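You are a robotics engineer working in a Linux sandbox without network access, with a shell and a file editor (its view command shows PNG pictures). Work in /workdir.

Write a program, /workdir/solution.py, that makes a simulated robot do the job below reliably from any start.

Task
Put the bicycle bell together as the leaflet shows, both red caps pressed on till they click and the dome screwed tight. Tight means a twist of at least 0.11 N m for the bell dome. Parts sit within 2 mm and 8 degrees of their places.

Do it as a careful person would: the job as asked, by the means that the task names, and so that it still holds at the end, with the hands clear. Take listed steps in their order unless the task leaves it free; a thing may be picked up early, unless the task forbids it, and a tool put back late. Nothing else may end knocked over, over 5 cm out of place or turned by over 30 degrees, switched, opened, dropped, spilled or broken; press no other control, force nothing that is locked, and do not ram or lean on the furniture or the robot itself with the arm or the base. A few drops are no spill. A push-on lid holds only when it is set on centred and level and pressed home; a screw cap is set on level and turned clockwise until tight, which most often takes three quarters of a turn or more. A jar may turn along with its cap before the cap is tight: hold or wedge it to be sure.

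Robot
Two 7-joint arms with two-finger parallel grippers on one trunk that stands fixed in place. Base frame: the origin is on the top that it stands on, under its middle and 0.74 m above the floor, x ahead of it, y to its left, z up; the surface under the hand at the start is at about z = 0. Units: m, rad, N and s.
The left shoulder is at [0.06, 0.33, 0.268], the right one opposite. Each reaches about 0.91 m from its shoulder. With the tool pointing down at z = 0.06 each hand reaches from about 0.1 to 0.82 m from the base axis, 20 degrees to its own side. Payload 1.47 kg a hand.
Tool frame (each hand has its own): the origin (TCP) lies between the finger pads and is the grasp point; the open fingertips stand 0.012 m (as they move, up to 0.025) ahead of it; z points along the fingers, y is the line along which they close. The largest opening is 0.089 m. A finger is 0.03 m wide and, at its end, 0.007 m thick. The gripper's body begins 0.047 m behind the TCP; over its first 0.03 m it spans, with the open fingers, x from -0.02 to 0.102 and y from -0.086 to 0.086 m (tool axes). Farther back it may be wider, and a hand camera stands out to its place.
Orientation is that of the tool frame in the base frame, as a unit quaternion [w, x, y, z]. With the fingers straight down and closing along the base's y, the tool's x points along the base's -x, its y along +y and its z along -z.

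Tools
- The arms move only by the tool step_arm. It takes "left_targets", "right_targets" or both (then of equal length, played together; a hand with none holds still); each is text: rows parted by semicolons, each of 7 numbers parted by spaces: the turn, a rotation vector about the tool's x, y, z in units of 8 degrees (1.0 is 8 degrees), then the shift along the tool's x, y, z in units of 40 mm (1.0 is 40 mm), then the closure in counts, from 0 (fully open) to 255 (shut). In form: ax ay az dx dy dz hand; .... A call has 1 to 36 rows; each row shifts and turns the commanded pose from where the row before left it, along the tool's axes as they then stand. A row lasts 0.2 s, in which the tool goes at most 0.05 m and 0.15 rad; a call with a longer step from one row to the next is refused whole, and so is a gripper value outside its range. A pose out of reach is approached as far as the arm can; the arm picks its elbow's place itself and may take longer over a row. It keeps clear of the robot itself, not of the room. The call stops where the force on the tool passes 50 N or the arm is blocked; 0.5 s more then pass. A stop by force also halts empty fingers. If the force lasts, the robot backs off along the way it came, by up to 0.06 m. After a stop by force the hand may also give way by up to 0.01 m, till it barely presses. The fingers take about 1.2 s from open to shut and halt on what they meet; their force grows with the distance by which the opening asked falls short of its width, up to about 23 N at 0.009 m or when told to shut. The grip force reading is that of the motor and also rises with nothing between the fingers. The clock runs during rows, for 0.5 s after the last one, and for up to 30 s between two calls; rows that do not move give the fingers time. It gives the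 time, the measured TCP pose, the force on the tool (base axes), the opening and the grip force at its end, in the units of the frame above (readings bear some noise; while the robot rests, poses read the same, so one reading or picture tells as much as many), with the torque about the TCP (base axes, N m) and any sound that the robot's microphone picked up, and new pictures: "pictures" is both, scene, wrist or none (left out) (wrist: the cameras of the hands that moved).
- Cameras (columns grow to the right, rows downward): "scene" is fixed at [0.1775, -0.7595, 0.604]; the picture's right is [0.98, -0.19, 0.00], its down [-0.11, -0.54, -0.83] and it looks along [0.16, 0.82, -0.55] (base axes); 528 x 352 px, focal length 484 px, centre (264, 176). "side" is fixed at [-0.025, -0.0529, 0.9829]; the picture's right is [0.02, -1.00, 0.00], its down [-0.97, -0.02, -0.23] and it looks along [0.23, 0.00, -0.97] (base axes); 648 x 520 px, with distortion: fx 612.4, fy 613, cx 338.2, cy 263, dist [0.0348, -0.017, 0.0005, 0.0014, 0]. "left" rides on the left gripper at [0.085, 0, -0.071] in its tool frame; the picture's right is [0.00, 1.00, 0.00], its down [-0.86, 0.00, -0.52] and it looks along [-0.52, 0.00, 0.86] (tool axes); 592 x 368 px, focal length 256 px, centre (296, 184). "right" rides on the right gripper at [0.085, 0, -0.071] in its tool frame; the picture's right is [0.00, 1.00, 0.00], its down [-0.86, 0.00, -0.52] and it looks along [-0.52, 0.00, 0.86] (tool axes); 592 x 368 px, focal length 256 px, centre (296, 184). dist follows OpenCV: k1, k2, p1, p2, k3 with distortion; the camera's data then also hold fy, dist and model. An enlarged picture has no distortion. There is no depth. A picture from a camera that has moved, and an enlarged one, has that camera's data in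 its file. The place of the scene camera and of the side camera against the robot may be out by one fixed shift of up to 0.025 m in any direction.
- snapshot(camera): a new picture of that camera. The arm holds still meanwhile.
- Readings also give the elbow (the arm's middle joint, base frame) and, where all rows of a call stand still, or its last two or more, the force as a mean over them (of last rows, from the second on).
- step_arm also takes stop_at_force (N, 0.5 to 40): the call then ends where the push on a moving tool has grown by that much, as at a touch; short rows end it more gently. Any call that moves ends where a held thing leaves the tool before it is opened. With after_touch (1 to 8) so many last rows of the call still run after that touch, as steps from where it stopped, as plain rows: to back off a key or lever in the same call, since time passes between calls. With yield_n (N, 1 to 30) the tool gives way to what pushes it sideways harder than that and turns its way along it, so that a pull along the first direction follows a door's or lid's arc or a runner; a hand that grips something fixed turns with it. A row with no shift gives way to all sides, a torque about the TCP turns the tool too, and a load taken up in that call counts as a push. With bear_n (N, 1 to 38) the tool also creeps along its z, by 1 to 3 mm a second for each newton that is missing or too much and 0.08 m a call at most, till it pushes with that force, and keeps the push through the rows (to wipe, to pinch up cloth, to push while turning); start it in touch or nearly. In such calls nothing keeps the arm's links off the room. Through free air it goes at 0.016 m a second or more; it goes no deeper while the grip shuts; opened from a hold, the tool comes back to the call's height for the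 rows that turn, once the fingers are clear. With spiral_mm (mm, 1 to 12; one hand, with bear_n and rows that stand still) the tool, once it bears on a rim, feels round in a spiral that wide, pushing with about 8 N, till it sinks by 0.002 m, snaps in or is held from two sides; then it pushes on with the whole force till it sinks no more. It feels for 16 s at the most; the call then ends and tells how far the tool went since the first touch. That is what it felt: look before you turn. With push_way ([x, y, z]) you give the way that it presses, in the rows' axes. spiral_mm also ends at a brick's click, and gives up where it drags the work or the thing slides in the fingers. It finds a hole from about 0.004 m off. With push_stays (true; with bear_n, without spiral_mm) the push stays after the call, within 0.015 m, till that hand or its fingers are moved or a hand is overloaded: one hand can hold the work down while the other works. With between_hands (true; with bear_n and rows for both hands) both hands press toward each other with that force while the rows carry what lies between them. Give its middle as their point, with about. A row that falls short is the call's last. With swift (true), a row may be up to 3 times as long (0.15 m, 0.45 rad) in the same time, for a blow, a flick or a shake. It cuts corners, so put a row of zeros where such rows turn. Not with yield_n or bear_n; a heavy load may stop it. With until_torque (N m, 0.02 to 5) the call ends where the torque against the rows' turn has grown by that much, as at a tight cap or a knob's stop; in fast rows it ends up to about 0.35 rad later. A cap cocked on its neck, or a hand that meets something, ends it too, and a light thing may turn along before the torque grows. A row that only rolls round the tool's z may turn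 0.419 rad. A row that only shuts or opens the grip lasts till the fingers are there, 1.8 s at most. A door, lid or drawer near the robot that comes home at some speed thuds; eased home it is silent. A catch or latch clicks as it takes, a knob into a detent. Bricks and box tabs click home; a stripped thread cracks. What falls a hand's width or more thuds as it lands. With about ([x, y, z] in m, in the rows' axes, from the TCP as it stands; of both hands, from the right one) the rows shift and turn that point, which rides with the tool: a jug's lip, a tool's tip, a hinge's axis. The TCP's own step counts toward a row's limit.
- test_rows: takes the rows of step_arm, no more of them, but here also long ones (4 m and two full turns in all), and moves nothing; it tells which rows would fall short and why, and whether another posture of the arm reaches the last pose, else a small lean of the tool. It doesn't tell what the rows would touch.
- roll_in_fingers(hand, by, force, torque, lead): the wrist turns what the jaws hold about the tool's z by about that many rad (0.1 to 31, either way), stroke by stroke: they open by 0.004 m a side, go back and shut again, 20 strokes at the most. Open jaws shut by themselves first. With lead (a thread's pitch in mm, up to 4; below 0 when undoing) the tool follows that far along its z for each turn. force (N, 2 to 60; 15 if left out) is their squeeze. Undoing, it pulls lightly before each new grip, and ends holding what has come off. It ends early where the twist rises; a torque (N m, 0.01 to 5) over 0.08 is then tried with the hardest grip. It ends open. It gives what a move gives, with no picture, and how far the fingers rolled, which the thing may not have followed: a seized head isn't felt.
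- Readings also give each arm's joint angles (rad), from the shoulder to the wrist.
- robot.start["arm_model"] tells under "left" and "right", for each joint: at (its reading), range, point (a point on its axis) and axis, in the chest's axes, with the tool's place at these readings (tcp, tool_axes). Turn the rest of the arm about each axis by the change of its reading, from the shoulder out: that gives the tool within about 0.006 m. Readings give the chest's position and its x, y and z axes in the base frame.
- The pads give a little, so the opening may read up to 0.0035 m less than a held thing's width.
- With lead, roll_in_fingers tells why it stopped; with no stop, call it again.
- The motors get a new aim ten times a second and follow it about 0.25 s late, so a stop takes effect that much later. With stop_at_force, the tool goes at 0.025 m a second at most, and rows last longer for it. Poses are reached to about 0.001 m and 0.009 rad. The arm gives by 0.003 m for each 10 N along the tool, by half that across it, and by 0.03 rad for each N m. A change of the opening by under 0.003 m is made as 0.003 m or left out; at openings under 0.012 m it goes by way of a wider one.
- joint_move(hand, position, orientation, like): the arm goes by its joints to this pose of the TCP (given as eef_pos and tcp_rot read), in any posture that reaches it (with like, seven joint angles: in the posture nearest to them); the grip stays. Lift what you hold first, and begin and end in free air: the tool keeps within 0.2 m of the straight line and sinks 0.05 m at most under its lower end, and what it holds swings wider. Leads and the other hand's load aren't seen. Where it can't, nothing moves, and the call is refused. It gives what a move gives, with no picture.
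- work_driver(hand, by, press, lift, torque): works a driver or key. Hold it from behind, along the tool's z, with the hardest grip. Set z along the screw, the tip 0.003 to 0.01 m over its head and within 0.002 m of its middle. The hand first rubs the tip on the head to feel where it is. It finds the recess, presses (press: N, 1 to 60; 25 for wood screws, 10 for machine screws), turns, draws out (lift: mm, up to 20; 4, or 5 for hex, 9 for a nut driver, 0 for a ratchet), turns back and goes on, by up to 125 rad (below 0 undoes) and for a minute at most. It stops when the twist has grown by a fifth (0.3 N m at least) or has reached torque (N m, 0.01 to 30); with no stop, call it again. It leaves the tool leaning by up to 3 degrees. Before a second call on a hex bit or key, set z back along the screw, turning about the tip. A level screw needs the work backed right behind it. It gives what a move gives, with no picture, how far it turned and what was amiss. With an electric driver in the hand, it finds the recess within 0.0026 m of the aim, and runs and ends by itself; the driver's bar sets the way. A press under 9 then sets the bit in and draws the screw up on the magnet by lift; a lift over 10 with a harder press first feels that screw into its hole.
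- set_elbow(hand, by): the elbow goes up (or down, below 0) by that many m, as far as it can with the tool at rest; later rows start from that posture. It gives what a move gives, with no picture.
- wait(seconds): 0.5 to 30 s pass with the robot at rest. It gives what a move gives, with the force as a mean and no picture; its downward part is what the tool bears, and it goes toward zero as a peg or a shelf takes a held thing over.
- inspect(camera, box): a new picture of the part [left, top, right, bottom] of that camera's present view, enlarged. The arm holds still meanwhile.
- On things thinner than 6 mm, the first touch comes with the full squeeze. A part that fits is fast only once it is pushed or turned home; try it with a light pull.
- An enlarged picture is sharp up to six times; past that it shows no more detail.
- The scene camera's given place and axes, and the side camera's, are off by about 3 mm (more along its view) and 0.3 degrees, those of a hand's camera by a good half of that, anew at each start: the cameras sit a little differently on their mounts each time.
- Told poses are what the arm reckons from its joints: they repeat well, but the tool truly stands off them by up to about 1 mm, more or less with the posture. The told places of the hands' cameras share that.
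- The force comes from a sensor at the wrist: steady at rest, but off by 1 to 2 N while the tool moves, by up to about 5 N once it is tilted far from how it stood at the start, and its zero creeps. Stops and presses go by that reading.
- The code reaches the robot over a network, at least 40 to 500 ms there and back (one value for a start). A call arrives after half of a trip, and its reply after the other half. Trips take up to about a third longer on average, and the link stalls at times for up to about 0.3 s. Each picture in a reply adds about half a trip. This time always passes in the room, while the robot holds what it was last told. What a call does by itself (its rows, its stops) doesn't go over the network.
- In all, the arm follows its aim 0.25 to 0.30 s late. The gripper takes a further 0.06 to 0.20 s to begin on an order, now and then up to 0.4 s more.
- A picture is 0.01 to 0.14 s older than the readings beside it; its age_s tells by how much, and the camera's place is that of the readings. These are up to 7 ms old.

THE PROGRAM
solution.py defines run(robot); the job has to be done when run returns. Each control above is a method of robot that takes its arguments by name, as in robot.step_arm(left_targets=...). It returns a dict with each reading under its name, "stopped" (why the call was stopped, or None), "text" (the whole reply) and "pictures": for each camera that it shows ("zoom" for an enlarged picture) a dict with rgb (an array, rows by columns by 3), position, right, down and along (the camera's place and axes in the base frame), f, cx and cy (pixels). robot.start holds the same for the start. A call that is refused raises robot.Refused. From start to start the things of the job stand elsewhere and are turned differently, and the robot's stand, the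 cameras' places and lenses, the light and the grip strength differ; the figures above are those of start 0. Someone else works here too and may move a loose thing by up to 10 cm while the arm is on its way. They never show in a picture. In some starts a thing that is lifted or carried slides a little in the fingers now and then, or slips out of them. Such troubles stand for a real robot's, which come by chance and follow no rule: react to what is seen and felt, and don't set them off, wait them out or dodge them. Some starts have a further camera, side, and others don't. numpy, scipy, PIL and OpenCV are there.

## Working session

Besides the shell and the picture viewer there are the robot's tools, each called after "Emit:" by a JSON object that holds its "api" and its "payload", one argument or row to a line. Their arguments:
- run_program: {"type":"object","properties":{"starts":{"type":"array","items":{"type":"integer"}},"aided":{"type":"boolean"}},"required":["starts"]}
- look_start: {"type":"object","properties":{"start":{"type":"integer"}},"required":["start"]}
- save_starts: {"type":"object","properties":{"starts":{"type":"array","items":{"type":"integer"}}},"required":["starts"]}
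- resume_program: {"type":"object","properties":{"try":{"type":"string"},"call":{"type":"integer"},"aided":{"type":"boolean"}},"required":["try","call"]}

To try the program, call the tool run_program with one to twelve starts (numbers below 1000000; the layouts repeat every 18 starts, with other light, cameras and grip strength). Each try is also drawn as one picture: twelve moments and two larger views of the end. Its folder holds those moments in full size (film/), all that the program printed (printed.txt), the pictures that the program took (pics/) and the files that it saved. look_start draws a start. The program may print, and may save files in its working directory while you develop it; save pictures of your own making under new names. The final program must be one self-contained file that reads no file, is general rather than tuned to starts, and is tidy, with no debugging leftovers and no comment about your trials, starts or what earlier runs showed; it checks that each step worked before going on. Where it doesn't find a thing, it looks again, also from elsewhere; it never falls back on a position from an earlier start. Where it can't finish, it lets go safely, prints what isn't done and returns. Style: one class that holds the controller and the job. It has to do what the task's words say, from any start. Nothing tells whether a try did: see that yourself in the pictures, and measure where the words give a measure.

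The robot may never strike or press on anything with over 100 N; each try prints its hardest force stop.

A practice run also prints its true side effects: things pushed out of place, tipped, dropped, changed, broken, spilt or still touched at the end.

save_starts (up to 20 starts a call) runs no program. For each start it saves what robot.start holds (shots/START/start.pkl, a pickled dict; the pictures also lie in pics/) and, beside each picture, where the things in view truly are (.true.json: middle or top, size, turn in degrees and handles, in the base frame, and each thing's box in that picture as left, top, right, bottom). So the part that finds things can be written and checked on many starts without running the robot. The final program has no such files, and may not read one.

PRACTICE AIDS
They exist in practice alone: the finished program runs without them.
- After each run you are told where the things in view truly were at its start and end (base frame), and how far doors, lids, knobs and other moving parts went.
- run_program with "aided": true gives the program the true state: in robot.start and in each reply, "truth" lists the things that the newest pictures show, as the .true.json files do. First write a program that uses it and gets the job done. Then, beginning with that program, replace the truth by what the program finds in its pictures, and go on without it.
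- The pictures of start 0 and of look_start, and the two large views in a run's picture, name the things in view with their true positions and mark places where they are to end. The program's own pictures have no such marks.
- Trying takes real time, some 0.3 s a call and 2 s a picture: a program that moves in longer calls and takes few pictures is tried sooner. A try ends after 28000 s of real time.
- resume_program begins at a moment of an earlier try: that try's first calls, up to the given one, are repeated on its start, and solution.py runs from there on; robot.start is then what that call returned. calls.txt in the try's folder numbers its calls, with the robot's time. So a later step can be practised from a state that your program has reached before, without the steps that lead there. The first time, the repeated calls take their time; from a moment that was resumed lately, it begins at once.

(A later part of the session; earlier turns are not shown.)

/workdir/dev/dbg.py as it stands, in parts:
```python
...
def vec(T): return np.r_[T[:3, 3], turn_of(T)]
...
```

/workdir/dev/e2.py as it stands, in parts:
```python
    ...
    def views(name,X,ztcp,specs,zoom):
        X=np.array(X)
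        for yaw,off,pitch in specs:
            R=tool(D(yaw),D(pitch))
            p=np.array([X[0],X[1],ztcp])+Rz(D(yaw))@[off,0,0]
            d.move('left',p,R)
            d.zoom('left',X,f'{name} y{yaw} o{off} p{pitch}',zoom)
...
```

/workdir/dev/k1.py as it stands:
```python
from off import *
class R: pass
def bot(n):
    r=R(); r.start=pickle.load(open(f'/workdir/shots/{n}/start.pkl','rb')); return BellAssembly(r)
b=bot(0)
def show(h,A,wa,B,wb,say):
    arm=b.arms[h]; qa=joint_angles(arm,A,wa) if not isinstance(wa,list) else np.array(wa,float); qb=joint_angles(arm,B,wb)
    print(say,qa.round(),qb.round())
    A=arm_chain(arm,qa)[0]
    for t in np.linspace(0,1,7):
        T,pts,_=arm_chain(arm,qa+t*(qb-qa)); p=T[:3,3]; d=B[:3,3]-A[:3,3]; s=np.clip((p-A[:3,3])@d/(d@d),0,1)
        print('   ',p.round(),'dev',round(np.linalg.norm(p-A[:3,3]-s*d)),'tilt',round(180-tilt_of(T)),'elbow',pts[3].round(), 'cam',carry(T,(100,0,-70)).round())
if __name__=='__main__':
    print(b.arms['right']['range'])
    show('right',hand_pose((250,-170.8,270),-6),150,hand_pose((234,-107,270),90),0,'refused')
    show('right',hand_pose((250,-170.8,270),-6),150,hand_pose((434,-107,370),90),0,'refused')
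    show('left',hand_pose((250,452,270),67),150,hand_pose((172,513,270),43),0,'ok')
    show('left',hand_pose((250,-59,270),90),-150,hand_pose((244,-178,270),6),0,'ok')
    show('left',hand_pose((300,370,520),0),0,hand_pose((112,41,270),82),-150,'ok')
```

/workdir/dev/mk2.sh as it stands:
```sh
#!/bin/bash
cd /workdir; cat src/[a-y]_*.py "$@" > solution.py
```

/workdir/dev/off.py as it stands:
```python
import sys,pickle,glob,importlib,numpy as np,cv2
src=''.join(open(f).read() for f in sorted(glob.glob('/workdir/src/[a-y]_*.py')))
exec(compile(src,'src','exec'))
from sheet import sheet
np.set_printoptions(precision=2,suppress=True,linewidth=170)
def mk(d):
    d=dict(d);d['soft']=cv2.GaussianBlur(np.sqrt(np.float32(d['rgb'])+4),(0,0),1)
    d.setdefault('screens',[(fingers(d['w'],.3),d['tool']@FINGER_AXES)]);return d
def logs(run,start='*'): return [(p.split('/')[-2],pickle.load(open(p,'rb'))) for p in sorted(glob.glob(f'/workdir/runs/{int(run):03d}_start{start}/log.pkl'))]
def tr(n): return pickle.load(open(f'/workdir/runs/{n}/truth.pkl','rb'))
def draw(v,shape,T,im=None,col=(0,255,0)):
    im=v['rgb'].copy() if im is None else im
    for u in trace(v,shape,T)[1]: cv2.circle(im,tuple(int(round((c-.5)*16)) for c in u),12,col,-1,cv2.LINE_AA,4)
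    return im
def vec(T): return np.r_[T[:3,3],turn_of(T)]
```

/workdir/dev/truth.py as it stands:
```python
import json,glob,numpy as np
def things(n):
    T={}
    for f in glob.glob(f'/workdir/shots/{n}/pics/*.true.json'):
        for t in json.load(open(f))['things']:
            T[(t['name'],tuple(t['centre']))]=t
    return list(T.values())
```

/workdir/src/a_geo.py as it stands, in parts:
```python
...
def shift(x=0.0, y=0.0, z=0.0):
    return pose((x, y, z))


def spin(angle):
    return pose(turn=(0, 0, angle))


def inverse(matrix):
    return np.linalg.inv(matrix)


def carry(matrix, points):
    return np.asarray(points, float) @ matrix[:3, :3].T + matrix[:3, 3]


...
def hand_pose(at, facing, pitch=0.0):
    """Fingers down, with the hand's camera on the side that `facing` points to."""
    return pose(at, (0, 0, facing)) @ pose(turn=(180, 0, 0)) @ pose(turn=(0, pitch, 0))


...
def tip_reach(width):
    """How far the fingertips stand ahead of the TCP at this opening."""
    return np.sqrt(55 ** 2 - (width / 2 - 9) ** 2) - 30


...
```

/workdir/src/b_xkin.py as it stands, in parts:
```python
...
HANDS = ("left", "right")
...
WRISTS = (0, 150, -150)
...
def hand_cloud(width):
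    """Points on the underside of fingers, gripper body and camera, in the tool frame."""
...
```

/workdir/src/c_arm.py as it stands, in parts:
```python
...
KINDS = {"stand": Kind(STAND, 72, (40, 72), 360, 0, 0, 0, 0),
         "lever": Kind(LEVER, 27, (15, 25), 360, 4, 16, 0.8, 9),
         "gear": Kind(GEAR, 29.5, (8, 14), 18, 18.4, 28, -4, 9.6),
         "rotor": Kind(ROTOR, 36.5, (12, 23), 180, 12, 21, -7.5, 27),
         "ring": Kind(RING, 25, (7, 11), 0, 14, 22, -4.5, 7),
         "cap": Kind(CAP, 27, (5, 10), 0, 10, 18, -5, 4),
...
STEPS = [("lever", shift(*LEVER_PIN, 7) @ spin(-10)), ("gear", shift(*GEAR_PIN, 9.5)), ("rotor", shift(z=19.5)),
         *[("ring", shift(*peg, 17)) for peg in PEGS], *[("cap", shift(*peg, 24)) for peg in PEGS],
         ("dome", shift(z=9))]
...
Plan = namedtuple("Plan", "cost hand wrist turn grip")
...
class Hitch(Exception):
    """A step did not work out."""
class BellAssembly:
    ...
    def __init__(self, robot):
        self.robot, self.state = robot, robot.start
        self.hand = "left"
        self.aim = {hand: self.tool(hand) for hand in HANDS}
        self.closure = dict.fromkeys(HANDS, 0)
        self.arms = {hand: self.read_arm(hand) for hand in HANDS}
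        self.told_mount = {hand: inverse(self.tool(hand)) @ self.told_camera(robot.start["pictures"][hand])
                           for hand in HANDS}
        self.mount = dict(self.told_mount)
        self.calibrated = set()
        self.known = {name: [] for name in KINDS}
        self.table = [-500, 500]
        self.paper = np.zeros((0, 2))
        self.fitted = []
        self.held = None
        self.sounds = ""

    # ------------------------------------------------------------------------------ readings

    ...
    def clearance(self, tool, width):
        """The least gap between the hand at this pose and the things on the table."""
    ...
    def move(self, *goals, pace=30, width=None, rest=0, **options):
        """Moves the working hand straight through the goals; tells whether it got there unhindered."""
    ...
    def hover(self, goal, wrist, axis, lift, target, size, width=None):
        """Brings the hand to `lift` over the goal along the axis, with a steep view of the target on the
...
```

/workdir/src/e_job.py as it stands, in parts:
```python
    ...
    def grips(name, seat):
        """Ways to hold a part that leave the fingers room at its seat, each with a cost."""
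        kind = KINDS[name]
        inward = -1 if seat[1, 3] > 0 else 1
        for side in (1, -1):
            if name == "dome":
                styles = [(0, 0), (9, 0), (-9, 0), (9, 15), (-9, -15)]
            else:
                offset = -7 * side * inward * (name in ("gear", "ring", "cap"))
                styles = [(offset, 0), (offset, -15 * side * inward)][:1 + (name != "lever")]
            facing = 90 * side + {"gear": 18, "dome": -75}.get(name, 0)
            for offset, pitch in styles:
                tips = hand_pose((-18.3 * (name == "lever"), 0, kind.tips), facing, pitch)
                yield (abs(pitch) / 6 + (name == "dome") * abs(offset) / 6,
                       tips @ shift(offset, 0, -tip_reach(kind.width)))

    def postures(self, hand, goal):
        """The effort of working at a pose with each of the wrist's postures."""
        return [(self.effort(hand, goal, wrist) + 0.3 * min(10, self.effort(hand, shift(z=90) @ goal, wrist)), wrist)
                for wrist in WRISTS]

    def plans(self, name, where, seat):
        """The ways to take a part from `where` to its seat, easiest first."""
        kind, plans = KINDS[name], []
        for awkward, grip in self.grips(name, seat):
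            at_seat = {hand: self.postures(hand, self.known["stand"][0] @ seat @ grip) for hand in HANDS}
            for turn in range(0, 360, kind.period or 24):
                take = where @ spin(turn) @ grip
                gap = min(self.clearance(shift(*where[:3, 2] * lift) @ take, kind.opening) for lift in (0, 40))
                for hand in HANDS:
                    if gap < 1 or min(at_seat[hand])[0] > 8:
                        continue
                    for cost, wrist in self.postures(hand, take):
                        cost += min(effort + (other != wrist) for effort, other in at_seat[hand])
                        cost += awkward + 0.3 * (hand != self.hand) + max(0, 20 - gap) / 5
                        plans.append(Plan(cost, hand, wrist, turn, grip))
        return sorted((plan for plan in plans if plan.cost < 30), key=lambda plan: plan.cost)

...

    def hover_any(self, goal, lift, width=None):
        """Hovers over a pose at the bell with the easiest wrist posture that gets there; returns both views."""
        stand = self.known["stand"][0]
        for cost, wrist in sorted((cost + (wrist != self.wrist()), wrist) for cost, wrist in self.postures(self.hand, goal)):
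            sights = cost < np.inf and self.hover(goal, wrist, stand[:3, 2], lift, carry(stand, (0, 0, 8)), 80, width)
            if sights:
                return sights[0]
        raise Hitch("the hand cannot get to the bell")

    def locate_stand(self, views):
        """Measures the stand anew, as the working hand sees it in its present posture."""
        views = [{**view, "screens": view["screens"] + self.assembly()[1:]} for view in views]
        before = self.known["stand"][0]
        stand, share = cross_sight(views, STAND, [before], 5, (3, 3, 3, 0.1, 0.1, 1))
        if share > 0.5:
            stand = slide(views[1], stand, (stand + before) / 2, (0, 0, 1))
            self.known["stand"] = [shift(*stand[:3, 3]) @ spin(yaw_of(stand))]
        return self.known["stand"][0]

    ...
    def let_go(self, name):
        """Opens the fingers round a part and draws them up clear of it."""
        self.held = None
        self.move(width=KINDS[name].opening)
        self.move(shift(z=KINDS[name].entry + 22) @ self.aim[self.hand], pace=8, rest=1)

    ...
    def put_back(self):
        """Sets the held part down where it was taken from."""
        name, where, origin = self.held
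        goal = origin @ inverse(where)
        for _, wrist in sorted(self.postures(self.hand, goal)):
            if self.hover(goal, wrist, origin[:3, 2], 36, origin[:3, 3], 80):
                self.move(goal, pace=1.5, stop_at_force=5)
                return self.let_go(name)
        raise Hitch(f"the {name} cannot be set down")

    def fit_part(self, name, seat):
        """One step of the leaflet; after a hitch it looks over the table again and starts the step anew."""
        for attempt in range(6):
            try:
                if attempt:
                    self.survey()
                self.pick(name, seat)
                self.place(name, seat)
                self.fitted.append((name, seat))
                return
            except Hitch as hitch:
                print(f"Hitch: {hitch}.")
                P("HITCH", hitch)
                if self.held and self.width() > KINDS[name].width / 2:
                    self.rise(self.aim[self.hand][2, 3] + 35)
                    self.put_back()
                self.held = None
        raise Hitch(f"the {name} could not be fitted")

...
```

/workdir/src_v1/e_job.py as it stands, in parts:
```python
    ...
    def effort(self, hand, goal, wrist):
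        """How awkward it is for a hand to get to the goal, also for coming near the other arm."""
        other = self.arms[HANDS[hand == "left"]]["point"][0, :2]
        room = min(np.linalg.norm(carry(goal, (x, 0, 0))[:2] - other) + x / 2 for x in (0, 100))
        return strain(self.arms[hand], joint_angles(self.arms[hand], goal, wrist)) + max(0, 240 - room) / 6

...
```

```bash
cd /workdir/dev; cat > k2.py <<'EOF'
from k1 import *
from truth import things
NAMES={'thumb lever':'lever','white gear':'gear','yellow striker rotor':'rotor','brass striker ring':'ring','red peg cap':'cap','bell dome':'dome'}
SH={6:100,9:100,15:100,17:100,10:500,14:500,13:550}
def setup(n):
    b=bot(n); sh=SH.get(n%18,0)
    b.known['stand']=[shift(235,-60+sh,72)@spin(0)]
    b.table=[-900,540+sh]
    for t in things(n):
        if t['name'] in NAMES:
            k=NAMES[t['name']]; c=np.array(t['centre'])*1000; yaw=t.get('yaw',0) or 0
            if k=='lever': T=shift(c[0],c[1],27)@spin(yaw+80)@shift(1,2,0)
            elif k=='rotor': T=shift(c[0],c[1],36.5)@spin(yaw+90)
            elif k=='dome': T=shift(c[0],c[1],0 if c[2]<18 else 6)
            else: T=shift(c[0],c[1],KINDS[k].rest)
            b.known[k].append(T)
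    return b
if __name__=='__main__':
  for n in map(int,sys.argv[1:]):
    b=setup(n); out=[]
    for name,seat in STEPS:
        w=b.known[name].pop(0)
        ps=b.plans(name,w,seat)
        out.append(f"{name}:"+(f"{ps[0].cost:.1f}{ps[0].hand[0]}{ps[0].wrist}/{len(ps)}" if ps else 'NONE'))
        if ps: b.hand=ps[0].hand
        b.fitted.append((name,seat))
    print(n,' '.join(out),flush=True)
EOF
cd /workdir; python3 - <<'EOF'
s=open('src/e_job.py').read()
old=s[s.index("            at_seat = {hand"):s.index("        return sorted((plan for plan")]
new='''            placing = self.known["stand"][0] @ seat @ grip
            at_seat = {(hand, wrist): self.work_effort(hand, placing, wrist) for hand in HANDS for wrist in WRISTS}
            for turn in range(0, 360, kind.period or 24):
                take = where @ spin(turn) @ grip
                gap = min(self.clearance(shift(*where[:3, 2] * lift) @ take, kind.opening) for lift in (0, 40))
                for (hand, wrist), cost in at_seat.items():
                    if gap >= 1 and cost < 12:
                        cost += self.work_effort(hand, take, wrist) + awkward + max(0, 20 - gap) / 5
                        plans.append(Plan(cost + 0.3 * (hand != self.hand), hand, wrist, turn, grip))
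'''
s=s.replace(old,new)
old=s[s.index("    def postures("):s.index("    def plans(")]
new='''    def work_effort(self, hand, goal, wrist):
        """The effort of working at a pose and above it."""
        return self.effort(hand, goal, wrist) + 0.3 * min(10, self.effort(hand, shift(z=90) @ goal, wrist))

    def postures(self, hand, goal):
        return [(self.work_effort(hand, goal, wrist), wrist) for wrist in WRISTS]

'''
s=s.replace(old,new)
open('src/e_job.py','w').write(s)
EOF
cd dev; nproc; for i in 0 1 2 3 4 5 6 7 8 9 10 11 12 13 14 15 16 17; do echo $i; done | OMP_NUM_THREADS=1 xargs -P 4 -n 3 python3 k2.py | sort -n
```

```text
2
0 lever:2.0l0/8 gear:0.7l0/242 rotor:0.5r0/35 ring:1.6r-150/216 ring:4.0r150/179 cap:3.3l0/206 cap:5.6r150/144 dome:NONE
1 lever:1.9l0/9 gear:0.8l0/272 rotor:1.7l-150/34 ring:0.7l0/238 ring:3.7r0/172 cap:1.7r-150/206 cap:3.7r150/175 dome:4.2l0/29
2 lever:2.1r0/7 gear:0.8r0/280 rotor:1.7r-150/30 ring:0.2r0/255 ring:0.5l0/210 cap:0.1l0/226 cap:1.0l0/190 dome:1.6l0/615
3 lever:2.1r0/8 gear:0.6r0/304 rotor:0.2r0/36 ring:0.7r0/218 ring:0.6l0/216 cap:0.2l0/224 cap:2.6r-150/193 dome:0.9l0/575
4 lever:2.1r0/9 gear:0.7r0/316 rotor:0.6r0/35 ring:1.8r-150/223 ring:4.1r150/175 cap:3.9r0/214 cap:8.3r-150/100 dome:1.4r-150/445
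5 lever:2.0r0/8 gear:0.8r0/257 rotor:0.1r0/30 ring:0.9l0/240 ring:2.3r-150/176 cap:1.8r-150/204 cap:3.5r150/172 dome:0.2r0/689
6 lever:3.7l-150/11 gear:1.7l-150/255 rotor:3.4l-150/34 ring:0.4l0/264 ring:0.3l0/283 cap:0.2l0/278 cap:0.3l0/276 dome:2.1l0/234
7 lever:2.0l0/9 gear:0.5l0/300 rotor:0.6r0/34 ring:0.4r0/244 ring:1.4l0/188 cap:1.9r-150/206 cap:3.3r0/163 dome:5.1r0/586
8 lever:2.2r0/8 gear:0.6r0/303 rotor:0.1r0/31 ring:1.4r0/214 ring:0.6l0/219 cap:0.2l0/227 cap:1.6l0/179 dome:3.4l0/113
9 lever:2.3r0/10 gear:3.3l-150/252 rotor:6.9l150/27 ring:0.5r0/249 ring:0.5r0/286 cap:0.3r0/273 cap:0.5l0/280 dome:5.7l0/34
10 lever:4.0l150/3 gear:1.7l150/132 rotor:1.1l0/19 ring:1.4l-150/138 ring:1.7l150/163 cap:2.1l150/124 cap:1.6l-150/126 dome:1.0l0/396
11 lever:1.9l0/9 gear:0.6l0/272 rotor:1.6r0/36 ring:1.9r-150/222 ring:3.9r150/203 cap:1.2l0/232 cap:3.8r150/216 dome:0.5r0/401
12 lever:1.9l0/8 gear:0.2l0/297 rotor:0.5r0/34 ring:3.5r-150/221 ring:4.6r150/155 cap:4.2r150/210 cap:10.3r-150/23 dome:0.2r0/635
13 lever:2.5l0/6 gear:0.7l0/154 rotor:0.4l0/19 ring:1.3l-150/144 ring:1.7l150/162 cap:2.1l150/111 cap:1.7l150/119 dome:5.0l150/97
14 lever:5.8l150/3 gear:2.0l150/117 rotor:1.0l0/24 ring:2.1l-150/112 ring:1.7l150/166 cap:2.1l150/106 cap:1.6l150/130 dome:6.6l150/53
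15 lever:1.9r0/10 gear:0.9r0/243 rotor:3.6l-150/29 ring:0.4r0/262 ring:0.5l0/279 cap:0.1l0/268 cap:0.1l0/278 dome:0.4l0/826
16 lever:2.1l0/8 gear:0.4l0/235 rotor:0.5r0/37 ring:1.7r-150/213 ring:4.0r150/175 cap:2.6r-150/225 cap:5.6r150/141 dome:0.2r0/548
17 lever:2.0r0/7 gear:0.5l0/269 rotor:1.8r0/34 ring:0.1r0/252 ring:0.5l0/288 cap:0.2l0/261 cap:0.1l0/287 dome:NONE
```

```bash
cd /workdir; grep -l "slipped\|not in the fingers\|left the tool" runs/*/trace.txt runs/*/printed.txt 2>/dev/null; for f in runs/024_start3 runs/024_start10; do echo "## $f"; grep -n -B7 "slipped" $f/trace.txt | grep -v refused | cut -c1-250; done; ls runs/024_start10; cd dev; python3 -c "
from k1 import *
print(b.arms['right']['range'].round().tolist())"
```

```text
runs/018_start5/trace.txt
runs/018_start9/trace.txt
runs/022_start10/trace.txt
runs/022_start13/trace.txt
runs/024_start10/trace.txt
runs/024_start13/trace.txt
runs/024_start3/trace.txt
runs/022_start10/printed.txt
runs/022_start13/printed.txt
runs/024_start10/printed.txt
runs/024_start13/printed.txt
runs/024_start3/printed.txt
## runs/024_start3
33-29 swing r [221.3  43.9 189.8] 56 err [-0.5 -0.5  0.2] F [-0.  -0.  -0.1] Tz -0.01 w 24.0 [ 67  -9   0 134   0  56  12]  
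34-31 move r [221.3  43.9 145. ] 56 err [-0.2  0.2  0.7] F [-0.1 -0.1  0.2] Tz -0.01 w 16.0  
35-33 move r [260.7 101.6  83.9] 56 err [ 0.1 -0.4  0. ] F [ 0.1  0.1 -0.1] Tz -0.01 w 16.0  
36-   cross_sight lever v[18, 19] at [274.87  92.45  26.39] yaw -34.1 tilt 0.2 q 0.62 d [-1.36  0.53  3.86  0.07  0.04  0.36]
37-34 move r [259.7 102.7  71.7] 56 err [-0.4 -0.5  0. ] F [0. 0. 0.] Tz 0.00 w 16.0  
38-36 move r [259.7 102.7  51.7] 56 err [-0.1 -0.2 -0.2] F [-0.   0.1 -0.7] Tz 0.00 w 16.0  
39-38 move r [259.7 102.7  51.7] 56 err [-0.  -0.3 -0.2] F [ 0.1  0.1 -0.1] Tz -0.01 w 4.4  
40:HITCH the lever has slipped out of the fingers
## runs/024_start10
119-163 move l [234.3 611.9  71.3] 92 err [ 0.3 -0.1 -0.4] F [0.2 0.4 0.2] Tz -0.01 w 4.3  
120-   fit lever v[59] at [252.51 612.63  46.32] yaw 2.0 tilt 0.3 q 0.85 d [-0.16  0.18 -0.21  0.3   0.29 -0.26]
121-166 move l [236.5 542.3 145.7] 92 err [ 0.   0.5 -0.1] F [ 0.4  0.1 -0.2] Tz 0.00 w 4.3  
122-== place lever [   0.12   18.27   25.86 -126.57 -127.07    0.19]
123-167 move l [236.5 542.3 190. ] 92 err [-0.6 -0.4  0.2] F [0.3 0.4 0.1] Tz -0.01 w 4.3  
124-172 swing l [330. 250. 290.] 180 err [-148.2 -137.2 -222.6] F [-0.1 -0.1  0.2] Tz -0.02 w 4.3 [ 47 -38 -21 133  50  25  30] FAIL 
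126:HITCH the lever has slipped out of the fingers
calls.txt
film
film.png
log.pkl
pics
printed.txt
solution.py
trace.txt
[[-175.0, 175.0], [-116.0, 118.0], [-175.0, 175.0], [-3.0, 181.0], [-175.0, 175.0], [-95.0, 178.0], [-175.0, 175.0]]
```

```bash
cd /workdir; python3 - <<'EOF'
s=open('src/e_job.py').read()
old=s[s.index("        for side in (1, -1):\n            if name == \"dome\":"):s.index("    def work_effort(")]
new='''        for side in (1, -1):
            lean = -side * inward
            styles = [(7 * lean * (name not in ("rotor", "lever", "dome")), 0)]
            if name != "lever":
                styles += [(11 * sense, pitch * sense) for pitch in (15, 30) for sense in (lean, -lean)[:1 + (name == "dome")]]
            facing = 90 * side + {"gear": 18, "dome": -75}.get(name, 0)
            for offset, pitch in styles:
                tips = hand_pose((-18.3 * (name == "lever"), 0, kind.tips + abs(pitch) / 20), facing, pitch)
                yield abs(pitch) / 8, tips @ shift(offset, 0, -tip_reach(kind.width))

'''
s=s.replace(old,new)
open('src/e_job.py','w').write(s)
EOF
cat > dev/k3.py <<'EOF'
from k2 import *
b=setup(0)
for name,seat in STEPS:
    for c,g in b.grips(name,seat):
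        T=b.known['stand'][0]@seat@g
        pts=carry(inverse(b.known['stand'][0]@seat),carry(T,hand_cloud(KINDS[name].width)))
        print(name,c,vec(g),'low',pts[:,2].min().round(1),'cam low',carry(g,(104,0,-50))[2].round())
EOF
cd dev; python3 k3.py;  for i in 0 4 9 12 14 16 17 7; do echo $i; done | OMP_NUM_THREADS=1 xargs -P 2 -n 4 python3 k2.py | sort -n
```

```text
lever 0.0 [-18.3    0.    25.35 127.28 127.28   0.  ] low 0.8 cam low 75.0
lever 0.0 [ -18.3     0.     25.35  127.28 -127.28   -0.  ] low 0.8 cam low 75.0
gear 0.0 [  2.16  -6.66  21.   105.8  145.62   0.  ] low -4.0 cam low 71.0
gear 1.875 [  1.28  -3.95  23.74  98.38 135.41 -12.95] low -4.5 cam low 45.0
gear 3.75 [ -0.92   2.83  24.65  90.48 124.53 -24.24] low -5.0 cam low 16.0
gear 0.0 [   2.16   -6.66   21.    145.62 -105.8    -0.  ] low -4.0 cam low 71.0
gear 1.875 [   1.28   -3.95   23.74  137.72 -100.06   18.13] low -4.5 cam low 99.0
gear 3.75 [ -0.92   2.83  24.65 128.48 -93.35  34.43] low -5.0 cam low 120.0
rotor 0.0 [ -0.     0.    17.42 127.28 127.28   0.  ] low -7.5 cam low 67.0
rotor 1.875 [ -0.    -4.18  20.17 119.27 119.27 -15.7 ] low -8.0 cam low 42.0
rotor 3.75 [ -0.     2.93  21.08 110.4  110.4  -29.58] low -8.5 cam low 12.0
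rotor 0.0 [   0.      0.     17.42  127.28 -127.28   -0.  ] low -7.5 cam low 67.0
rotor 1.875 [   0.     -4.18   20.17  119.27 -119.27   15.7 ] low -8.0 cam low 95.0
rotor 3.75 [   0.      2.93   21.08  110.4  -110.4    29.58] low -8.5 cam low 116.0
ring 0.0 [ -0.     7.    20.46 127.28 127.28   0.  ] low -4.5 cam low 70.0
ring 1.875 [  -0.      4.16   23.21 -119.27 -119.27  -15.7 ] low -5.0 cam low 98.0
ring 3.75 [  -0.     -2.96   24.12 -110.4  -110.4   -29.58] low -5.5 cam low 119.0
ring 0.0 [   0.      7.     20.46  127.28 -127.28   -0.  ] low -4.5 cam low 70.0
ring 1.875 [   0.      4.16   23.21 -119.27  119.27   15.7 ] low -5.0 cam low 45.0
ring 3.75 [   0.     -2.96   24.12 -110.4   110.4    29.58] low -5.5 cam low 15.0
ring 0.0 [ -0.    -7.    20.46 127.28 127.28   0.  ] low -4.5 cam low 70.0
ring 1.875 [ -0.    -4.16  23.21 119.27 119.27 -15.7 ] low -5.0 cam low 45.0
ring 3.75 [ -0.     2.96  24.12 110.4  110.4  -29.58] low -5.5 cam low 15.0
ring 0.0 [   0.     -7.     20.46  127.28 -127.28   -0.  ] low -4.5 cam low 70.0
ring 1.875 [   0.     -4.16   23.21  119.27 -119.27   15.7 ] low -5.0 cam low 98.0
ring 3.75 [   0.      2.96   24.12  110.4  -110.4    29.58] low -5.5 cam low 119.0
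cap 0.0 [ -0.     7.    19.85 127.28 127.28   0.  ] low -5.0 cam low 70.0
cap 1.875 [  -0.      4.19   22.6  -119.27 -119.27  -15.7 ] low -5.5 cam low 98.0
cap 3.75 [  -0.     -2.9    23.52 -110.4  -110.4   -29.58] low -6.0 cam low 119.0
cap 0.0 [   0.      7.     19.85  127.28 -127.28   -0.  ] low -5.0 cam low 70.0
cap 1.875 [   0.      4.19   22.6  -119.27  119.27   15.7 ] low -5.5 cam low 44.0
cap 3.75 [   0.     -2.9    23.52 -110.4   110.4    29.58] low -6.0 cam low 15.0
cap 0.0 [ -0.    -7.    19.85 127.28 127.28   0.  ] low -5.0 cam low 70.0
cap 1.875 [ -0.    -4.19  22.6  119.27 119.27 -15.7 ] low -5.5 cam low 44.0
cap 3.75 [ -0.     2.9   23.52 110.4  110.4  -29.58] low -6.0 cam low 15.0
cap 0.0 [   0.     -7.     19.85  127.28 -127.28   -0.  ] low -5.0 cam low 70.0
cap 1.875 [   0.     -4.19   22.6   119.27 -119.27   15.7 ] low -5.5 cam low 98.0
cap 3.75 [   0.      2.9    23.52  110.4  -110.4    29.58] low -6.0 cam low 119.0
dome 0.0 [ -0.     0.    24.43 178.46  23.49   0.  ] low 3.0 cam low 74.0
dome 1.875 [ -4.91  -1.31  27.29 175.04  23.04 -23.04] low 2.5 cam low 49.0
dome 1.875 [   4.91    1.31   27.29 -175.04  -23.04  -23.04] low 2.5 cam low 103.0
dome 3.75 [  1.15   0.31  28.56 168.77  22.22 -45.22] low 2.0 cam low 20.0
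dome 3.75 [  -1.15   -0.31   28.56 -168.77  -22.22  -45.22] low 2.0 cam low 124.0
dome 0.0 [   0.     -0.     24.43   23.49 -178.46   -0.  ] low 3.0 cam low 74.0
dome 1.875 [  -4.91   -1.31   27.29   21.55 -163.69    2.84] low 2.5 cam low 103.0
dome 1.875 [  4.91   1.31  27.29 -21.55 163.69   2.84] low 2.5 cam low 49.0
dome 3.75 [   1.15    0.31   28.56   19.6  -148.89    5.25] low 2.0 cam low 124.0
dome 3.75 [ -1.15  -0.31  28.56 -19.6  148.89   5.25] low 2.0 cam low 20.0
0 lever:2.0l0/8 gear:0.7l0/347 rotor:0.5r0/48 ring:1.6r-150/316 ring:4.0r150/272 cap:2.9l0/315 cap:4.2r0/225 dome:8.2r0/7
4 lever:2.1r0/9 gear:0.7r0/428 rotor:0.6r0/47 ring:1.8r-150/320 ring:4.1r150/264 cap:3.6r150/332 cap:3.9r0/154 dome:1.4r-150/479
7 lever:2.0l0/9 gear:0.5l0/414 rotor:0.6r0/49 ring:0.4r0/366 ring:1.4l0/282 cap:1.9r-150/316 cap:3.0r0/251 dome:3.2r0/573
9 lever:2.3r0/10 gear:3.3l-150/334 rotor:5.0l0/42 ring:0.5r0/359 ring:0.5r0/414 cap:0.3r0/398 cap:0.5l0/410 dome:6.5r0/84
12 lever:1.9l0/8 gear:0.2l0/404 rotor:0.5r0/43 ring:3.5r-150/333 ring:4.6r150/240 cap:3.7r150/319 cap:3.9r0/64 dome:0.2r0/599
14 lever:5.8l150/3 gear:2.0l150/178 rotor:1.0l0/36 ring:2.1l-150/174 ring:1.7l150/239 cap:2.1l150/155 cap:1.6l150/171 dome:6.6l150/57
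16 lever:2.1l0/8 gear:0.4l0/331 rotor:0.5r0/51 ring:1.7r-150/317 ring:4.0r150/265 cap:2.6r-150/341 cap:3.9r0/220 dome:0.2r0/464
17 lever:2.0r0/7 gear:0.5l0/386 rotor:1.8r0/44 ring:0.1r0/380 ring:0.5l0/407 cap:0.2l0/371 cap:0.1l0/416 dome:6.3l0/20
```

```bash
cd /workdir; python3 - <<'EOF'
s=open('src/e_job.py').read()
old=s[s.index("    def hover_any("):s.index("    def locate_stand(")]
new='''    def hover_any(self, goal, lift, width=None):
        """Hovers over a pose at the bell and returns both views. Only an empty hand may roll its wrist over."""
        stand = self.known["stand"][0]
        options = sorted((cost + (wrist != self.wrist()), wrist) for cost, wrist in self.postures(self.hand, goal))
        for wrist in [self.wrist()] if self.held else [wrist for cost, wrist in options if cost < np.inf]:
            sights = self.hover(goal, wrist, stand[:3, 2], lift, carry(stand, (0, 0, 8)), 80, width)
            if sights:
                return sights[0]
        self.setbacks[self.hand, self.wrist()] += 3
        raise Hitch("the hand cannot get to the bell")

'''
s=s.replace(old,new)
s=s.replace('''                        plans.append(Plan(cost + 0.3 * (hand != self.hand), hand, wrist, turn, grip))''','''                        cost += 0.3 * (hand != self.hand) + self.setbacks[hand, wrist]
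                        plans.append(Plan(cost, hand, wrist, turn, grip))''')
s=s.replace('''        for _, wrist in sorted(self.postures(self.hand, goal)):
            if self.hover(goal, wrist, origin[:3, 2], 36, origin[:3, 3], 80):
                self.move(goal, pace=1.5, stop_at_force=5)
                return self.let_go(name)
        raise Hitch(f"the {name} cannot be set down")
''','''        if not self.hover(goal, self.wrist(), origin[:3, 2], 36, origin[:3, 3], 80):
            raise Hitch(f"the {name} cannot be set down")
        self.move(goal, pace=1.5, stop_at_force=5)
        self.let_go(name)
''')
s=s.replace('''        for attempt in range(6):
            try:''','''        self.setbacks.clear()
        for attempt in range(6):
            try:''')
open('src/e_job.py','w').write(s)
s=open('src/c_arm.py').read()
s=s.replace('''        self.sounds = ""
''','''        self.sounds = ""
        self.setbacks = Counter()
''')
open('src/c_arm.py','w').write(s)
EOF
dev/mk2.sh dev/dbg.py; python3 -c "import solution"; rm -f trace.txt
```

```text
(no output)
```

Emit:
{"api": "run_program", "payload": {
  "starts": [0,1,4,12,14,17]
}}

```text
start 0: the program ran to its end; ended at 669 s after 493 calls; force stops 0; side effects: none; picture: runs/025_start0/film.png
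truly, at the start (base frame, m): thumb lever middle [0.3, 0.122, 0.027], turned -97.0 degrees; white gear middle [0.239, 0.132, 0.025], turned -97.0 degrees; yellow striker rotor middle [0.192, 0.138, 0.029], turned -97.0 degrees; brass striker ring middle [0.2, -0.179, 0.024], turned -95.0 degrees; brass striker ring middle [0.195, -0.231, 0.024], turned -95.0 degrees; red peg cap middle [0.154, -0.175, 0.024], turned -95.0 degrees; red peg cap middle [0.149, -0.227, 0.024], turned -95.0 degrees; bell dome middle [0.102, -0.016, 0.015], turned 172.0 degrees; rusty sprocket middle [0.293, -0.372, 0.026], turned -90.0 degrees; bell leaflet middle [0.499, -0.132, 0.133], turned -88.0 degrees; black sprocket middle [0.217, -0.336, 0.026], turned -90.0 degrees; red knurled ring middle [0.293, -0.452, 0.026], turned -90.0 degrees; gold sprocket middle [0.217, -0.412, 0.026], turned -90.0 degrees; sprocket board middle [0.255, -0.412, 0.014], turned -90.0 degrees; dome board middle [0.214, -0.207, 0.013], turned -95.0 degrees; gear board middle [0.251, 0.13, 0.014], turned -97.0 degrees
truly, at the end (base frame, m): thumb lever middle [0.212, -0.064, 0.079], turned -90.0 degrees; white gear middle [0.235, -0.074, 0.077], turned -170.0 degrees; yellow striker rotor middle [0.235, -0.06, 0.084], turned -90.0 degrees; brass striker ring middle [0.235, -0.045, 0.087], turned 2.0 degrees; brass striker ring middle [0.235, -0.075, 0.087], turned -120.0 degrees; red peg cap middle [0.153, -0.175, 0.024], turned -91.0 degrees; red peg cap middle [0.235, -0.044, 0.093], turned 145.0 degrees; bell dome middle [0.102, -0.016, 0.015], turned 172.0 degrees
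Hitch: the rotor does not show on the bell.
Hitch: the rotor does not show on the bell.
Hitch: the rotor does not show on the bell.
Hitch: the rotor does not show on the bell.
Hitch: the rotor does not show on the bell.
Hitch: the rotor does not show on the bell.
Stopped: the cap could not be fitted. Not done: cap, dome.

start 1: the program ran to its end; ended at 746 s after 496 calls; force stops 0; side effects: none; picture: runs/025_start1/film.png
truly, at the start (base frame, m): thumb lever middle [0.272, 0.14, 0.027], turned -72.0 degrees; white gear middle [0.212, 0.123, 0.025], turned -72.0 degrees; yellow striker rotor middle [0.167, 0.109, 0.029], turned -72.0 degrees; brass striker ring middle [0.219, -0.181, 0.024], turned -99.0 degrees; brass striker ring middle [0.211, -0.232, 0.024], turned -99.0 degrees; red peg cap middle [0.174, -0.174, 0.024], turned -99.0 degrees; red peg cap middle [0.165, -0.225, 0.024], turned -99.0 degrees; bell dome middle [0.13, -0.027, 0.015], turned 137.0 degrees; bell leaflet middle [0.533, 0.045, 0.133], turned -99.0 degrees; gear board middle [0.224, 0.127, 0.014], turned -72.0 degrees; rusty sprocket middle [0.293, -0.372, 0.026], turned -90.0 degrees; dome board middle [0.231, -0.209, 0.013], turned -99.0 degrees; black sprocket middle [0.217, -0.336, 0.026], turned -90.0 degrees; gold sprocket middle [0.217, -0.412, 0.026], turned -90.0 degrees; red knurled ring middle [0.293, -0.452, 0.026], turned -90.0 degrees; sprocket board middle [0.255, -0.412, 0.014], turned -90.0 degrees
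truly, at the end (base frame, m): thumb lever middle [0.212, -0.064, 0.079], turned -90.0 degrees; white gear middle [0.235, -0.074, 0.077], turned -161.0 degrees; yellow striker rotor middle [0.235, -0.06, 0.084], turned -89.0 degrees; brass striker ring middle [0.235, -0.044, 0.087], turned -3.0 degrees; brass striker ring middle [0.235, -0.075, 0.087], turned -122.0 degrees; red peg cap middle [0.235, -0.075, 0.093], turned 165.0 degrees; red peg cap middle [0.234, -0.044, 0.093], turned -170.0 degrees; bell dome middle [0.235, -0.06, 0.094], turned 146.0 degrees
Hitch: the rotor does not show on the bell.
Hitch: the rotor does not show on the bell.
The bell is put together.

start 4: the program ran to its end; ended at 651 s after 535 calls; force stops 0; side effects: none; picture: runs/025_start4/film.png
truly, at the start (base frame, m): thumb lever middle [0.237, 0.082, 0.027], turned -94.0 degrees; white gear middle [0.176, 0.089, 0.025], turned -94.0 degrees; yellow striker rotor middle [0.128, 0.092, 0.029], turned -94.0 degrees; brass striker ring middle [0.163, -0.169, 0.024], turned -92.0 degrees; brass striker ring middle [0.161, -0.221, 0.024], turned -92.0 degrees; red peg cap middle [0.117, -0.168, 0.024], turned -92.0 degrees; red peg cap middle [0.115, -0.22, 0.024], turned -92.0 degrees; bell dome middle [0.254, -0.249, 0.022], turned -96.0 degrees; bell leaflet middle [0.506, 0.015, 0.133], turned -92.0 degrees; cassette leaflet middle [0.504, -0.62, 0.133], turned -90.0 degrees; rusty sprocket middle [0.293, -0.372, 0.026], turned -90.0 degrees; red knurled ring middle [0.293, -0.452, 0.026], turned -90.0 degrees; sprocket board middle [0.255, -0.412, 0.014], turned -90.0 degrees; gold sprocket middle [0.217, -0.412, 0.026], turned -90.0 degrees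; black sprocket middle [0.217, -0.336, 0.026], turned -90.0 degrees; gear board middle [0.188, 0.088, 0.014], turned -94.0 degrees
truly, at the end (base frame, m): thumb lever middle [0.212, -0.064, 0.079], turned -90.0 degrees; white gear middle [0.235, -0.074, 0.077], turned -162.0 degrees; yellow striker rotor middle [0.235, -0.06, 0.084], turned -89.0 degrees; brass striker ring middle [0.235, -0.044, 0.087], turned 6.0 degrees; brass striker ring middle [0.235, -0.076, 0.087], turned -160.0 degrees; red peg cap middle [0.119, -0.168, 0.024], turned -86.0 degrees; red peg cap middle [0.235, -0.045, 0.093], turned 123.0 degrees; bell dome middle [0.255, -0.249, 0.022], turned -96.0 degrees
Hitch: the fingers cannot get round the lever.
Hitch: the rotor does not show on the bell.
Hitch: the rotor does not show on the bell.
Hitch: the rotor does not show on the bell.
Hitch: the rotor does not show on the bell.
Hitch: the rotor does not show on the bell.
Hitch: the rotor does not show on the bell.
Stopped: the cap could not be fitted. Not done: cap, dome.

start 12: the program ran to its end; ended at 459 s after 409 calls; force stops 0; side effects: none; picture: runs/025_start12/film.png
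truly, at the start (base frame, m): thumb lever middle [0.329, 0.104, 0.027], turned -89.0 degrees; white gear middle [0.267, 0.105, 0.025], turned -89.0 degrees; yellow striker rotor middle [0.219, 0.104, 0.029], turned -89.0 degrees; brass striker ring middle [0.151, -0.173, 0.024], turned -87.0 degrees; brass striker ring middle [0.154, -0.225, 0.024], turned -87.0 degrees; red peg cap middle [0.105, -0.175, 0.024], turned -87.0 degrees; red peg cap middle [0.108, -0.227, 0.024], turned -87.0 degrees; bell dome middle [0.32, -0.176, 0.015], turned -96.0 degrees; rusty sprocket middle [0.293, -0.372, 0.026], turned -90.0 degrees; bell leaflet middle [0.542, -0.099, 0.133], turned -90.0 degrees; black sprocket middle [0.217, -0.336, 0.026], turned -90.0 degrees; red knurled ring middle [0.293, -0.452, 0.026], turned -90.0 degrees; gold sprocket middle [0.217, -0.412, 0.026], turned -90.0 degrees; sprocket board middle [0.255, -0.412, 0.014], turned -90.0 degrees; new silver sprocket middle [0.217, -0.488, 0.026], turned -90.0 degrees; dome board middle [0.168, -0.198, 0.013], turned -87.0 degrees
truly, at the end (base frame, m): thumb lever middle [0.212, -0.063, 0.079], turned -106.0 degrees; white gear middle [0.235, -0.074, 0.077], turned -177.0 degrees; yellow striker rotor middle [0.235, -0.06, 0.084], turned -91.0 degrees; brass striker ring middle [0.235, -0.074, 0.087], turned 175.0 degrees; brass striker ring middle [0.236, -0.044, 0.087], turned 175.0 degrees; red peg cap middle [0.105, -0.175, 0.024], turned -87.0 degrees; red peg cap middle [0.182, -0.089, 0.004], turned -15.0 degrees; bell dome middle [0.32, -0.176, 0.015], turned -96.0 degrees
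Hitch: the rotor does not show on the bell.
Hitch: the rotor does not show on the bell.
Hitch: the cap has slipped out of the fingers.
Hitch: no hand can get at the cap.
Hitch: no hand can get at the cap.
Hitch: no hand can get at the cap.
Hitch: no hand can get at the cap.
Hitch: no hand can get at the cap.
Stopped: the cap could not be fitted. Not done: cap, cap, dome.

start 14: the program ran to its end; ended at 734 s after 559 calls; force stops 0; side effects: none; picture: runs/025_start14/film.png
truly, at the start (base frame, m): thumb lever middle [0.238, 0.603, 0.027], turned -121.0 degrees; white gear middle [0.186, 0.636, 0.025], turned -121.0 degrees; yellow striker rotor middle [0.145, 0.66, 0.029], turned -121.0 degrees; brass striker ring middle [0.267, 0.331, 0.024], turned -75.0 degrees; brass striker ring middle [0.281, 0.281, 0.024], turned -75.0 degrees; red peg cap middle [0.223, 0.319, 0.024], turned -75.0 degrees; red peg cap middle [0.236, 0.269, 0.024], turned -75.0 degrees; bell dome middle [0.144, 0.46, 0.015], turned 98.0 degrees; cassette leaflet middle [0.504, -0.12, 0.133], turned -90.0 degrees; red knurled ring middle [0.293, 0.048, 0.026], turned -90.0 degrees; rusty sprocket middle [0.293, 0.128, 0.026], turned -90.0 degrees; new silver sprocket middle [0.217, 0.012, 0.026], turned -90.0 degrees; gold sprocket middle [0.217, 0.088, 0.026], turned -90.0 degrees; sprocket board middle [0.255, 0.088, 0.014], turned -90.0 degrees; black sprocket middle [0.217, 0.164, 0.026], turned -90.0 degrees; gear board middle [0.196, 0.63, 0.014], turned -121.0 degrees
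truly, at the end (base frame, m): thumb lever middle [0.212, 0.436, 0.079], turned -89.0 degrees; white gear middle [0.235, 0.426, 0.077], turned -171.0 degrees; yellow striker rotor middle [0.223, 0.438, 0.084], turned -79.0 degrees; brass striker ring middle [0.164, 0.387, 0.002], turned -53.0 degrees; brass striker ring middle [0.217, 0.452, 0.082], turned 63.0 degrees; red peg cap middle [0.212, 0.452, 0.085], turned -27.0 degrees; red peg cap middle [0.236, 0.269, 0.024], turned -91.0 degrees; bell dome middle [0.144, 0.46, 0.015], turned 98.0 degrees
Hitch: the cap did not click.
Hitch: the cap did not click.
Hitch: the cap did not click.
Hitch: the rotor does not show on the bell.
Hitch: the rotor does not show on the bell.
Hitch: the rotor does not show on the bell.
Stopped: the cap could not be fitted. Not done: cap, dome.

start 17: the program ran to its end; ended at 693 s after 390 calls; force stops 0; side effects: none; picture: runs/025_start17/film.png
truly, at the start (base frame, m): thumb lever middle [0.331, 0.186, 0.027], turned -97.0 degrees; white gear middle [0.27, 0.196, 0.025], turned -97.0 degrees; yellow striker rotor middle [0.222, 0.202, 0.029], turned -97.0 degrees; brass striker ring middle [0.271, -0.088, 0.024], turned -96.0 degrees; brass striker ring middle [0.266, -0.14, 0.024], turned -96.0 degrees; red peg cap middle [0.225, -0.083, 0.024], turned -96.0 degrees; red peg cap middle [0.22, -0.135, 0.024], turned -96.0 degrees; bell dome middle [0.103, 0.024, 0.015], turned 59.0 degrees; bell leaflet middle [0.523, -0.025, 0.133], turned -88.0 degrees; gear board middle [0.282, 0.194, 0.014], turned -97.0 degrees; dome board middle [0.284, -0.116, 0.013], turned -96.0 degrees; rusty sprocket middle [0.293, -0.272, 0.026], turned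 -90.0 degrees; black sprocket middle [0.217, -0.236, 0.026], turned -90.0 degrees; red knurled ring middle [0.293, -0.352, 0.026], turned -90.0 degrees; gold sprocket middle [0.217, -0.312, 0.026], turned -90.0 degrees; sprocket board middle [0.255, -0.312, 0.014], turned -90.0 degrees
truly, at the end (base frame, m): thumb lever middle [0.212, 0.036, 0.079], turned -90.0 degrees; white gear middle [0.235, 0.026, 0.077], turned -161.0 degrees; yellow striker rotor middle [0.235, 0.04, 0.084], turned -92.0 degrees; brass striker ring middle [0.234, 0.025, 0.087], turned -120.0 degrees; brass striker ring middle [0.236, 0.056, 0.087], turned -1.0 degrees; red peg cap middle [0.234, 0.025, 0.093], turned -121.0 degrees; red peg cap middle [0.236, 0.056, 0.093], turned -99.0 degrees; bell dome middle [0.235, 0.04, 0.094], turned 169.0 degrees
The bell is put together.
```

```bash
cd /workdir; grep -n "== pick cap" runs/025_start14/trace.txt | head -2; awk '/== place cap/{c++} c==1' runs/025_start14/trace.txt | cut -c1-220 | head -48
```

```text
199:== pick cap
234:== pick cap
== place cap [ -7.2    0.01  19.82 127.28 127.16   0.02]
282 move l [244.4 259.4 190. ] 42 err [ 0.   0.1 -0.7] F [ 0.2 -0.4  0. ] Tz -0.02 w 10.1  
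284 swing l [234.5 392.3 210.1] 90 err [ 0.3 -0.3  0.2] F [ 0.3 -0.3  0.1] Tz -0.02 w 10.1 [ 52 -44 -43 147 150 -71 -61]  
285 move l [234.5 392.3 210.1] 90 err [ 0.  -0.1  0.2] F [ 0.2 -0.3  0.1] Tz -0.01 w 10.1  
287 move l [234.6 462.3 141.1] 90 err [ 0.5  0.1 -0.1] F [ 0.3 -0.3  0.2] Tz -0.02 w 10.1  
   fit cap v[81] at [234.4  455.62 121.39] yaw -0.1 tilt 0.2 q 0.89 d [-0.    0.02  0.01 -0.19 -0.04 -0.  ]
   cross_sight stand v[79, 80] at [234.67 439.56  71.43] yaw -0.0 tilt 0.0 q 0.68 d [ 0.06 -0.02  0.19 -0.01  0.05  0.02]
   sight rotor v[79] at [234.87 439.75  91.01] yaw 0.2 tilt 0.6 q 0.91 d [-0.02  0.33  0.17 -0.55  0.26 42.25]
289 move l [234.7 462.1 122.2] 90 err [ 0.6 -0.1  0.5] F [ 0.2 -0.3 -0.1] Tz -0.01 w 10.1  
292 move l [234.7 462.1 114.7] 90 err [ 1.1  0.3 -0.9] F [ 0.3 -0.4 -2.7] Tz -0.01 w 10.1  
   fit cap v[82] at [234.8  455.95  96.08] yaw -0.1 tilt 0.2 q 0.88 d [ 0.    0.22  0.23 -0.02 -0.06  0.  ]
294 move l [234.6 462.2 113.2] 90 err [ 0.9  0.  -2. ] F [ 1.4 -0.1 -4.8] Tz -0.01 w 10.1  
296 move l [234.9 462.3 111.7] 90 err [ 1.1  0.1 -2.3] F [ 0.8 -0.4 -6.2] Tz -0.01 w 10.1  
297 move l [234.8 462.4 110.2] 90 err [ 0.9  0.4 -2.5] F [ 0.7 -0.5 -8.5] Tz -0.02 w 10.1   heard: snap
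299 move l [234.7 462.1 115.2] 90 err [0.6 0.2 0.5] F [-0.  -0.2  0.3] Tz -0.01 w 10.1  
300 move l [234.7 462.1 115.2] 90 err [0.7 0.2 0.5] F [ 0.3 -0.5  0. ] Tz -0.02 w 18.1  
302 move l [234.7 462.1 141.2] 90 err [ 0.5 -0.   0.1] F [ 0.2 -0.2  0.1] Tz -0.01 w 18.1  
   sight cap v[83] at [234.98 455.27  95.7 ] yaw -0.0 tilt 0.1 q 0.93 d [0.3  0.29 0.36 0.09 0.   0.  ]
SEATED cap [0.3  0.29 0.36 0.09 0.   0.  ] 0.93
== pick cap
   plans 171 2.3s [(1.6, 'l', 150, 24, 0), (1.7, 'l', 150, 0, 0), (1.8, 'l', 150, 192, 0)]
306 move l [234.7 462.1 190. ] 90 err [ 0.5 -0.3  0.1] F [ 0.4 -0.7  0.4] Tz -0.01 w 18.1  
308 swing l [266.3 198.7 190. ] 114 err [-1.  -0.4 -0.1] F [ 0.3 -0.3  0.1] Tz -0.01 w 18.1 [110 -30 -58 138 152 -62   4]  
309 move l [266.2 198.7 145. ] 114 err [0.2 0.1 0.4] F [ 0.4 -0.2  0. ] Tz -0.02 w 18.1  
311 move l [237.7 262.6  81.1] 114 err [ 0.2 -0.  -0. ] F [ 0.2 -0.4  0. ] Tz -0.01 w 18.1  
   cross_sight cap v[84, 85] at [235.78 268.68  26.76] yaw 0.0 tilt 0.0 q 0.94 d [ 0.94 -0.33  1.56  0.02  0.    0.  ]
313 move l [238.6 262.3  66.6] 114 err [ 1.1  0.5 -0.2] F [ 0.5 -0.3  0.2] Tz -0.01 w 18.1  
315 move l [238.6 262.3  46.6] 114 err [ 0.6 -0.   0.4] F [ 0.4 -0.2 -0.1] Tz -0.02 w 18.1  
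316 move l [238.6 262.3  46.6] 114 err [0.6 0.  0.4] F [ 0.2 -0.2  0.1] Tz -0.01 w 10.1  
318 move l [238.6 262.3  66.6] 114 err [0.3 0.3 0.2] F [ 0.5 -0.3  0.1] Tz -0.03 w 10.1  
   fit cap v[86] at [236.24 268.42  46.49] yaw 24.1 tilt 0.3 q 0.90 d [ 0.02  0.13 -0.66  0.42 -0.07  0.  ]
320 move l [266.2 198.7 145. ] 114 err [-0.   0.4  0.4] F [ 0.7 -0.3  0.2] Tz -0.02 w 10.1  
```

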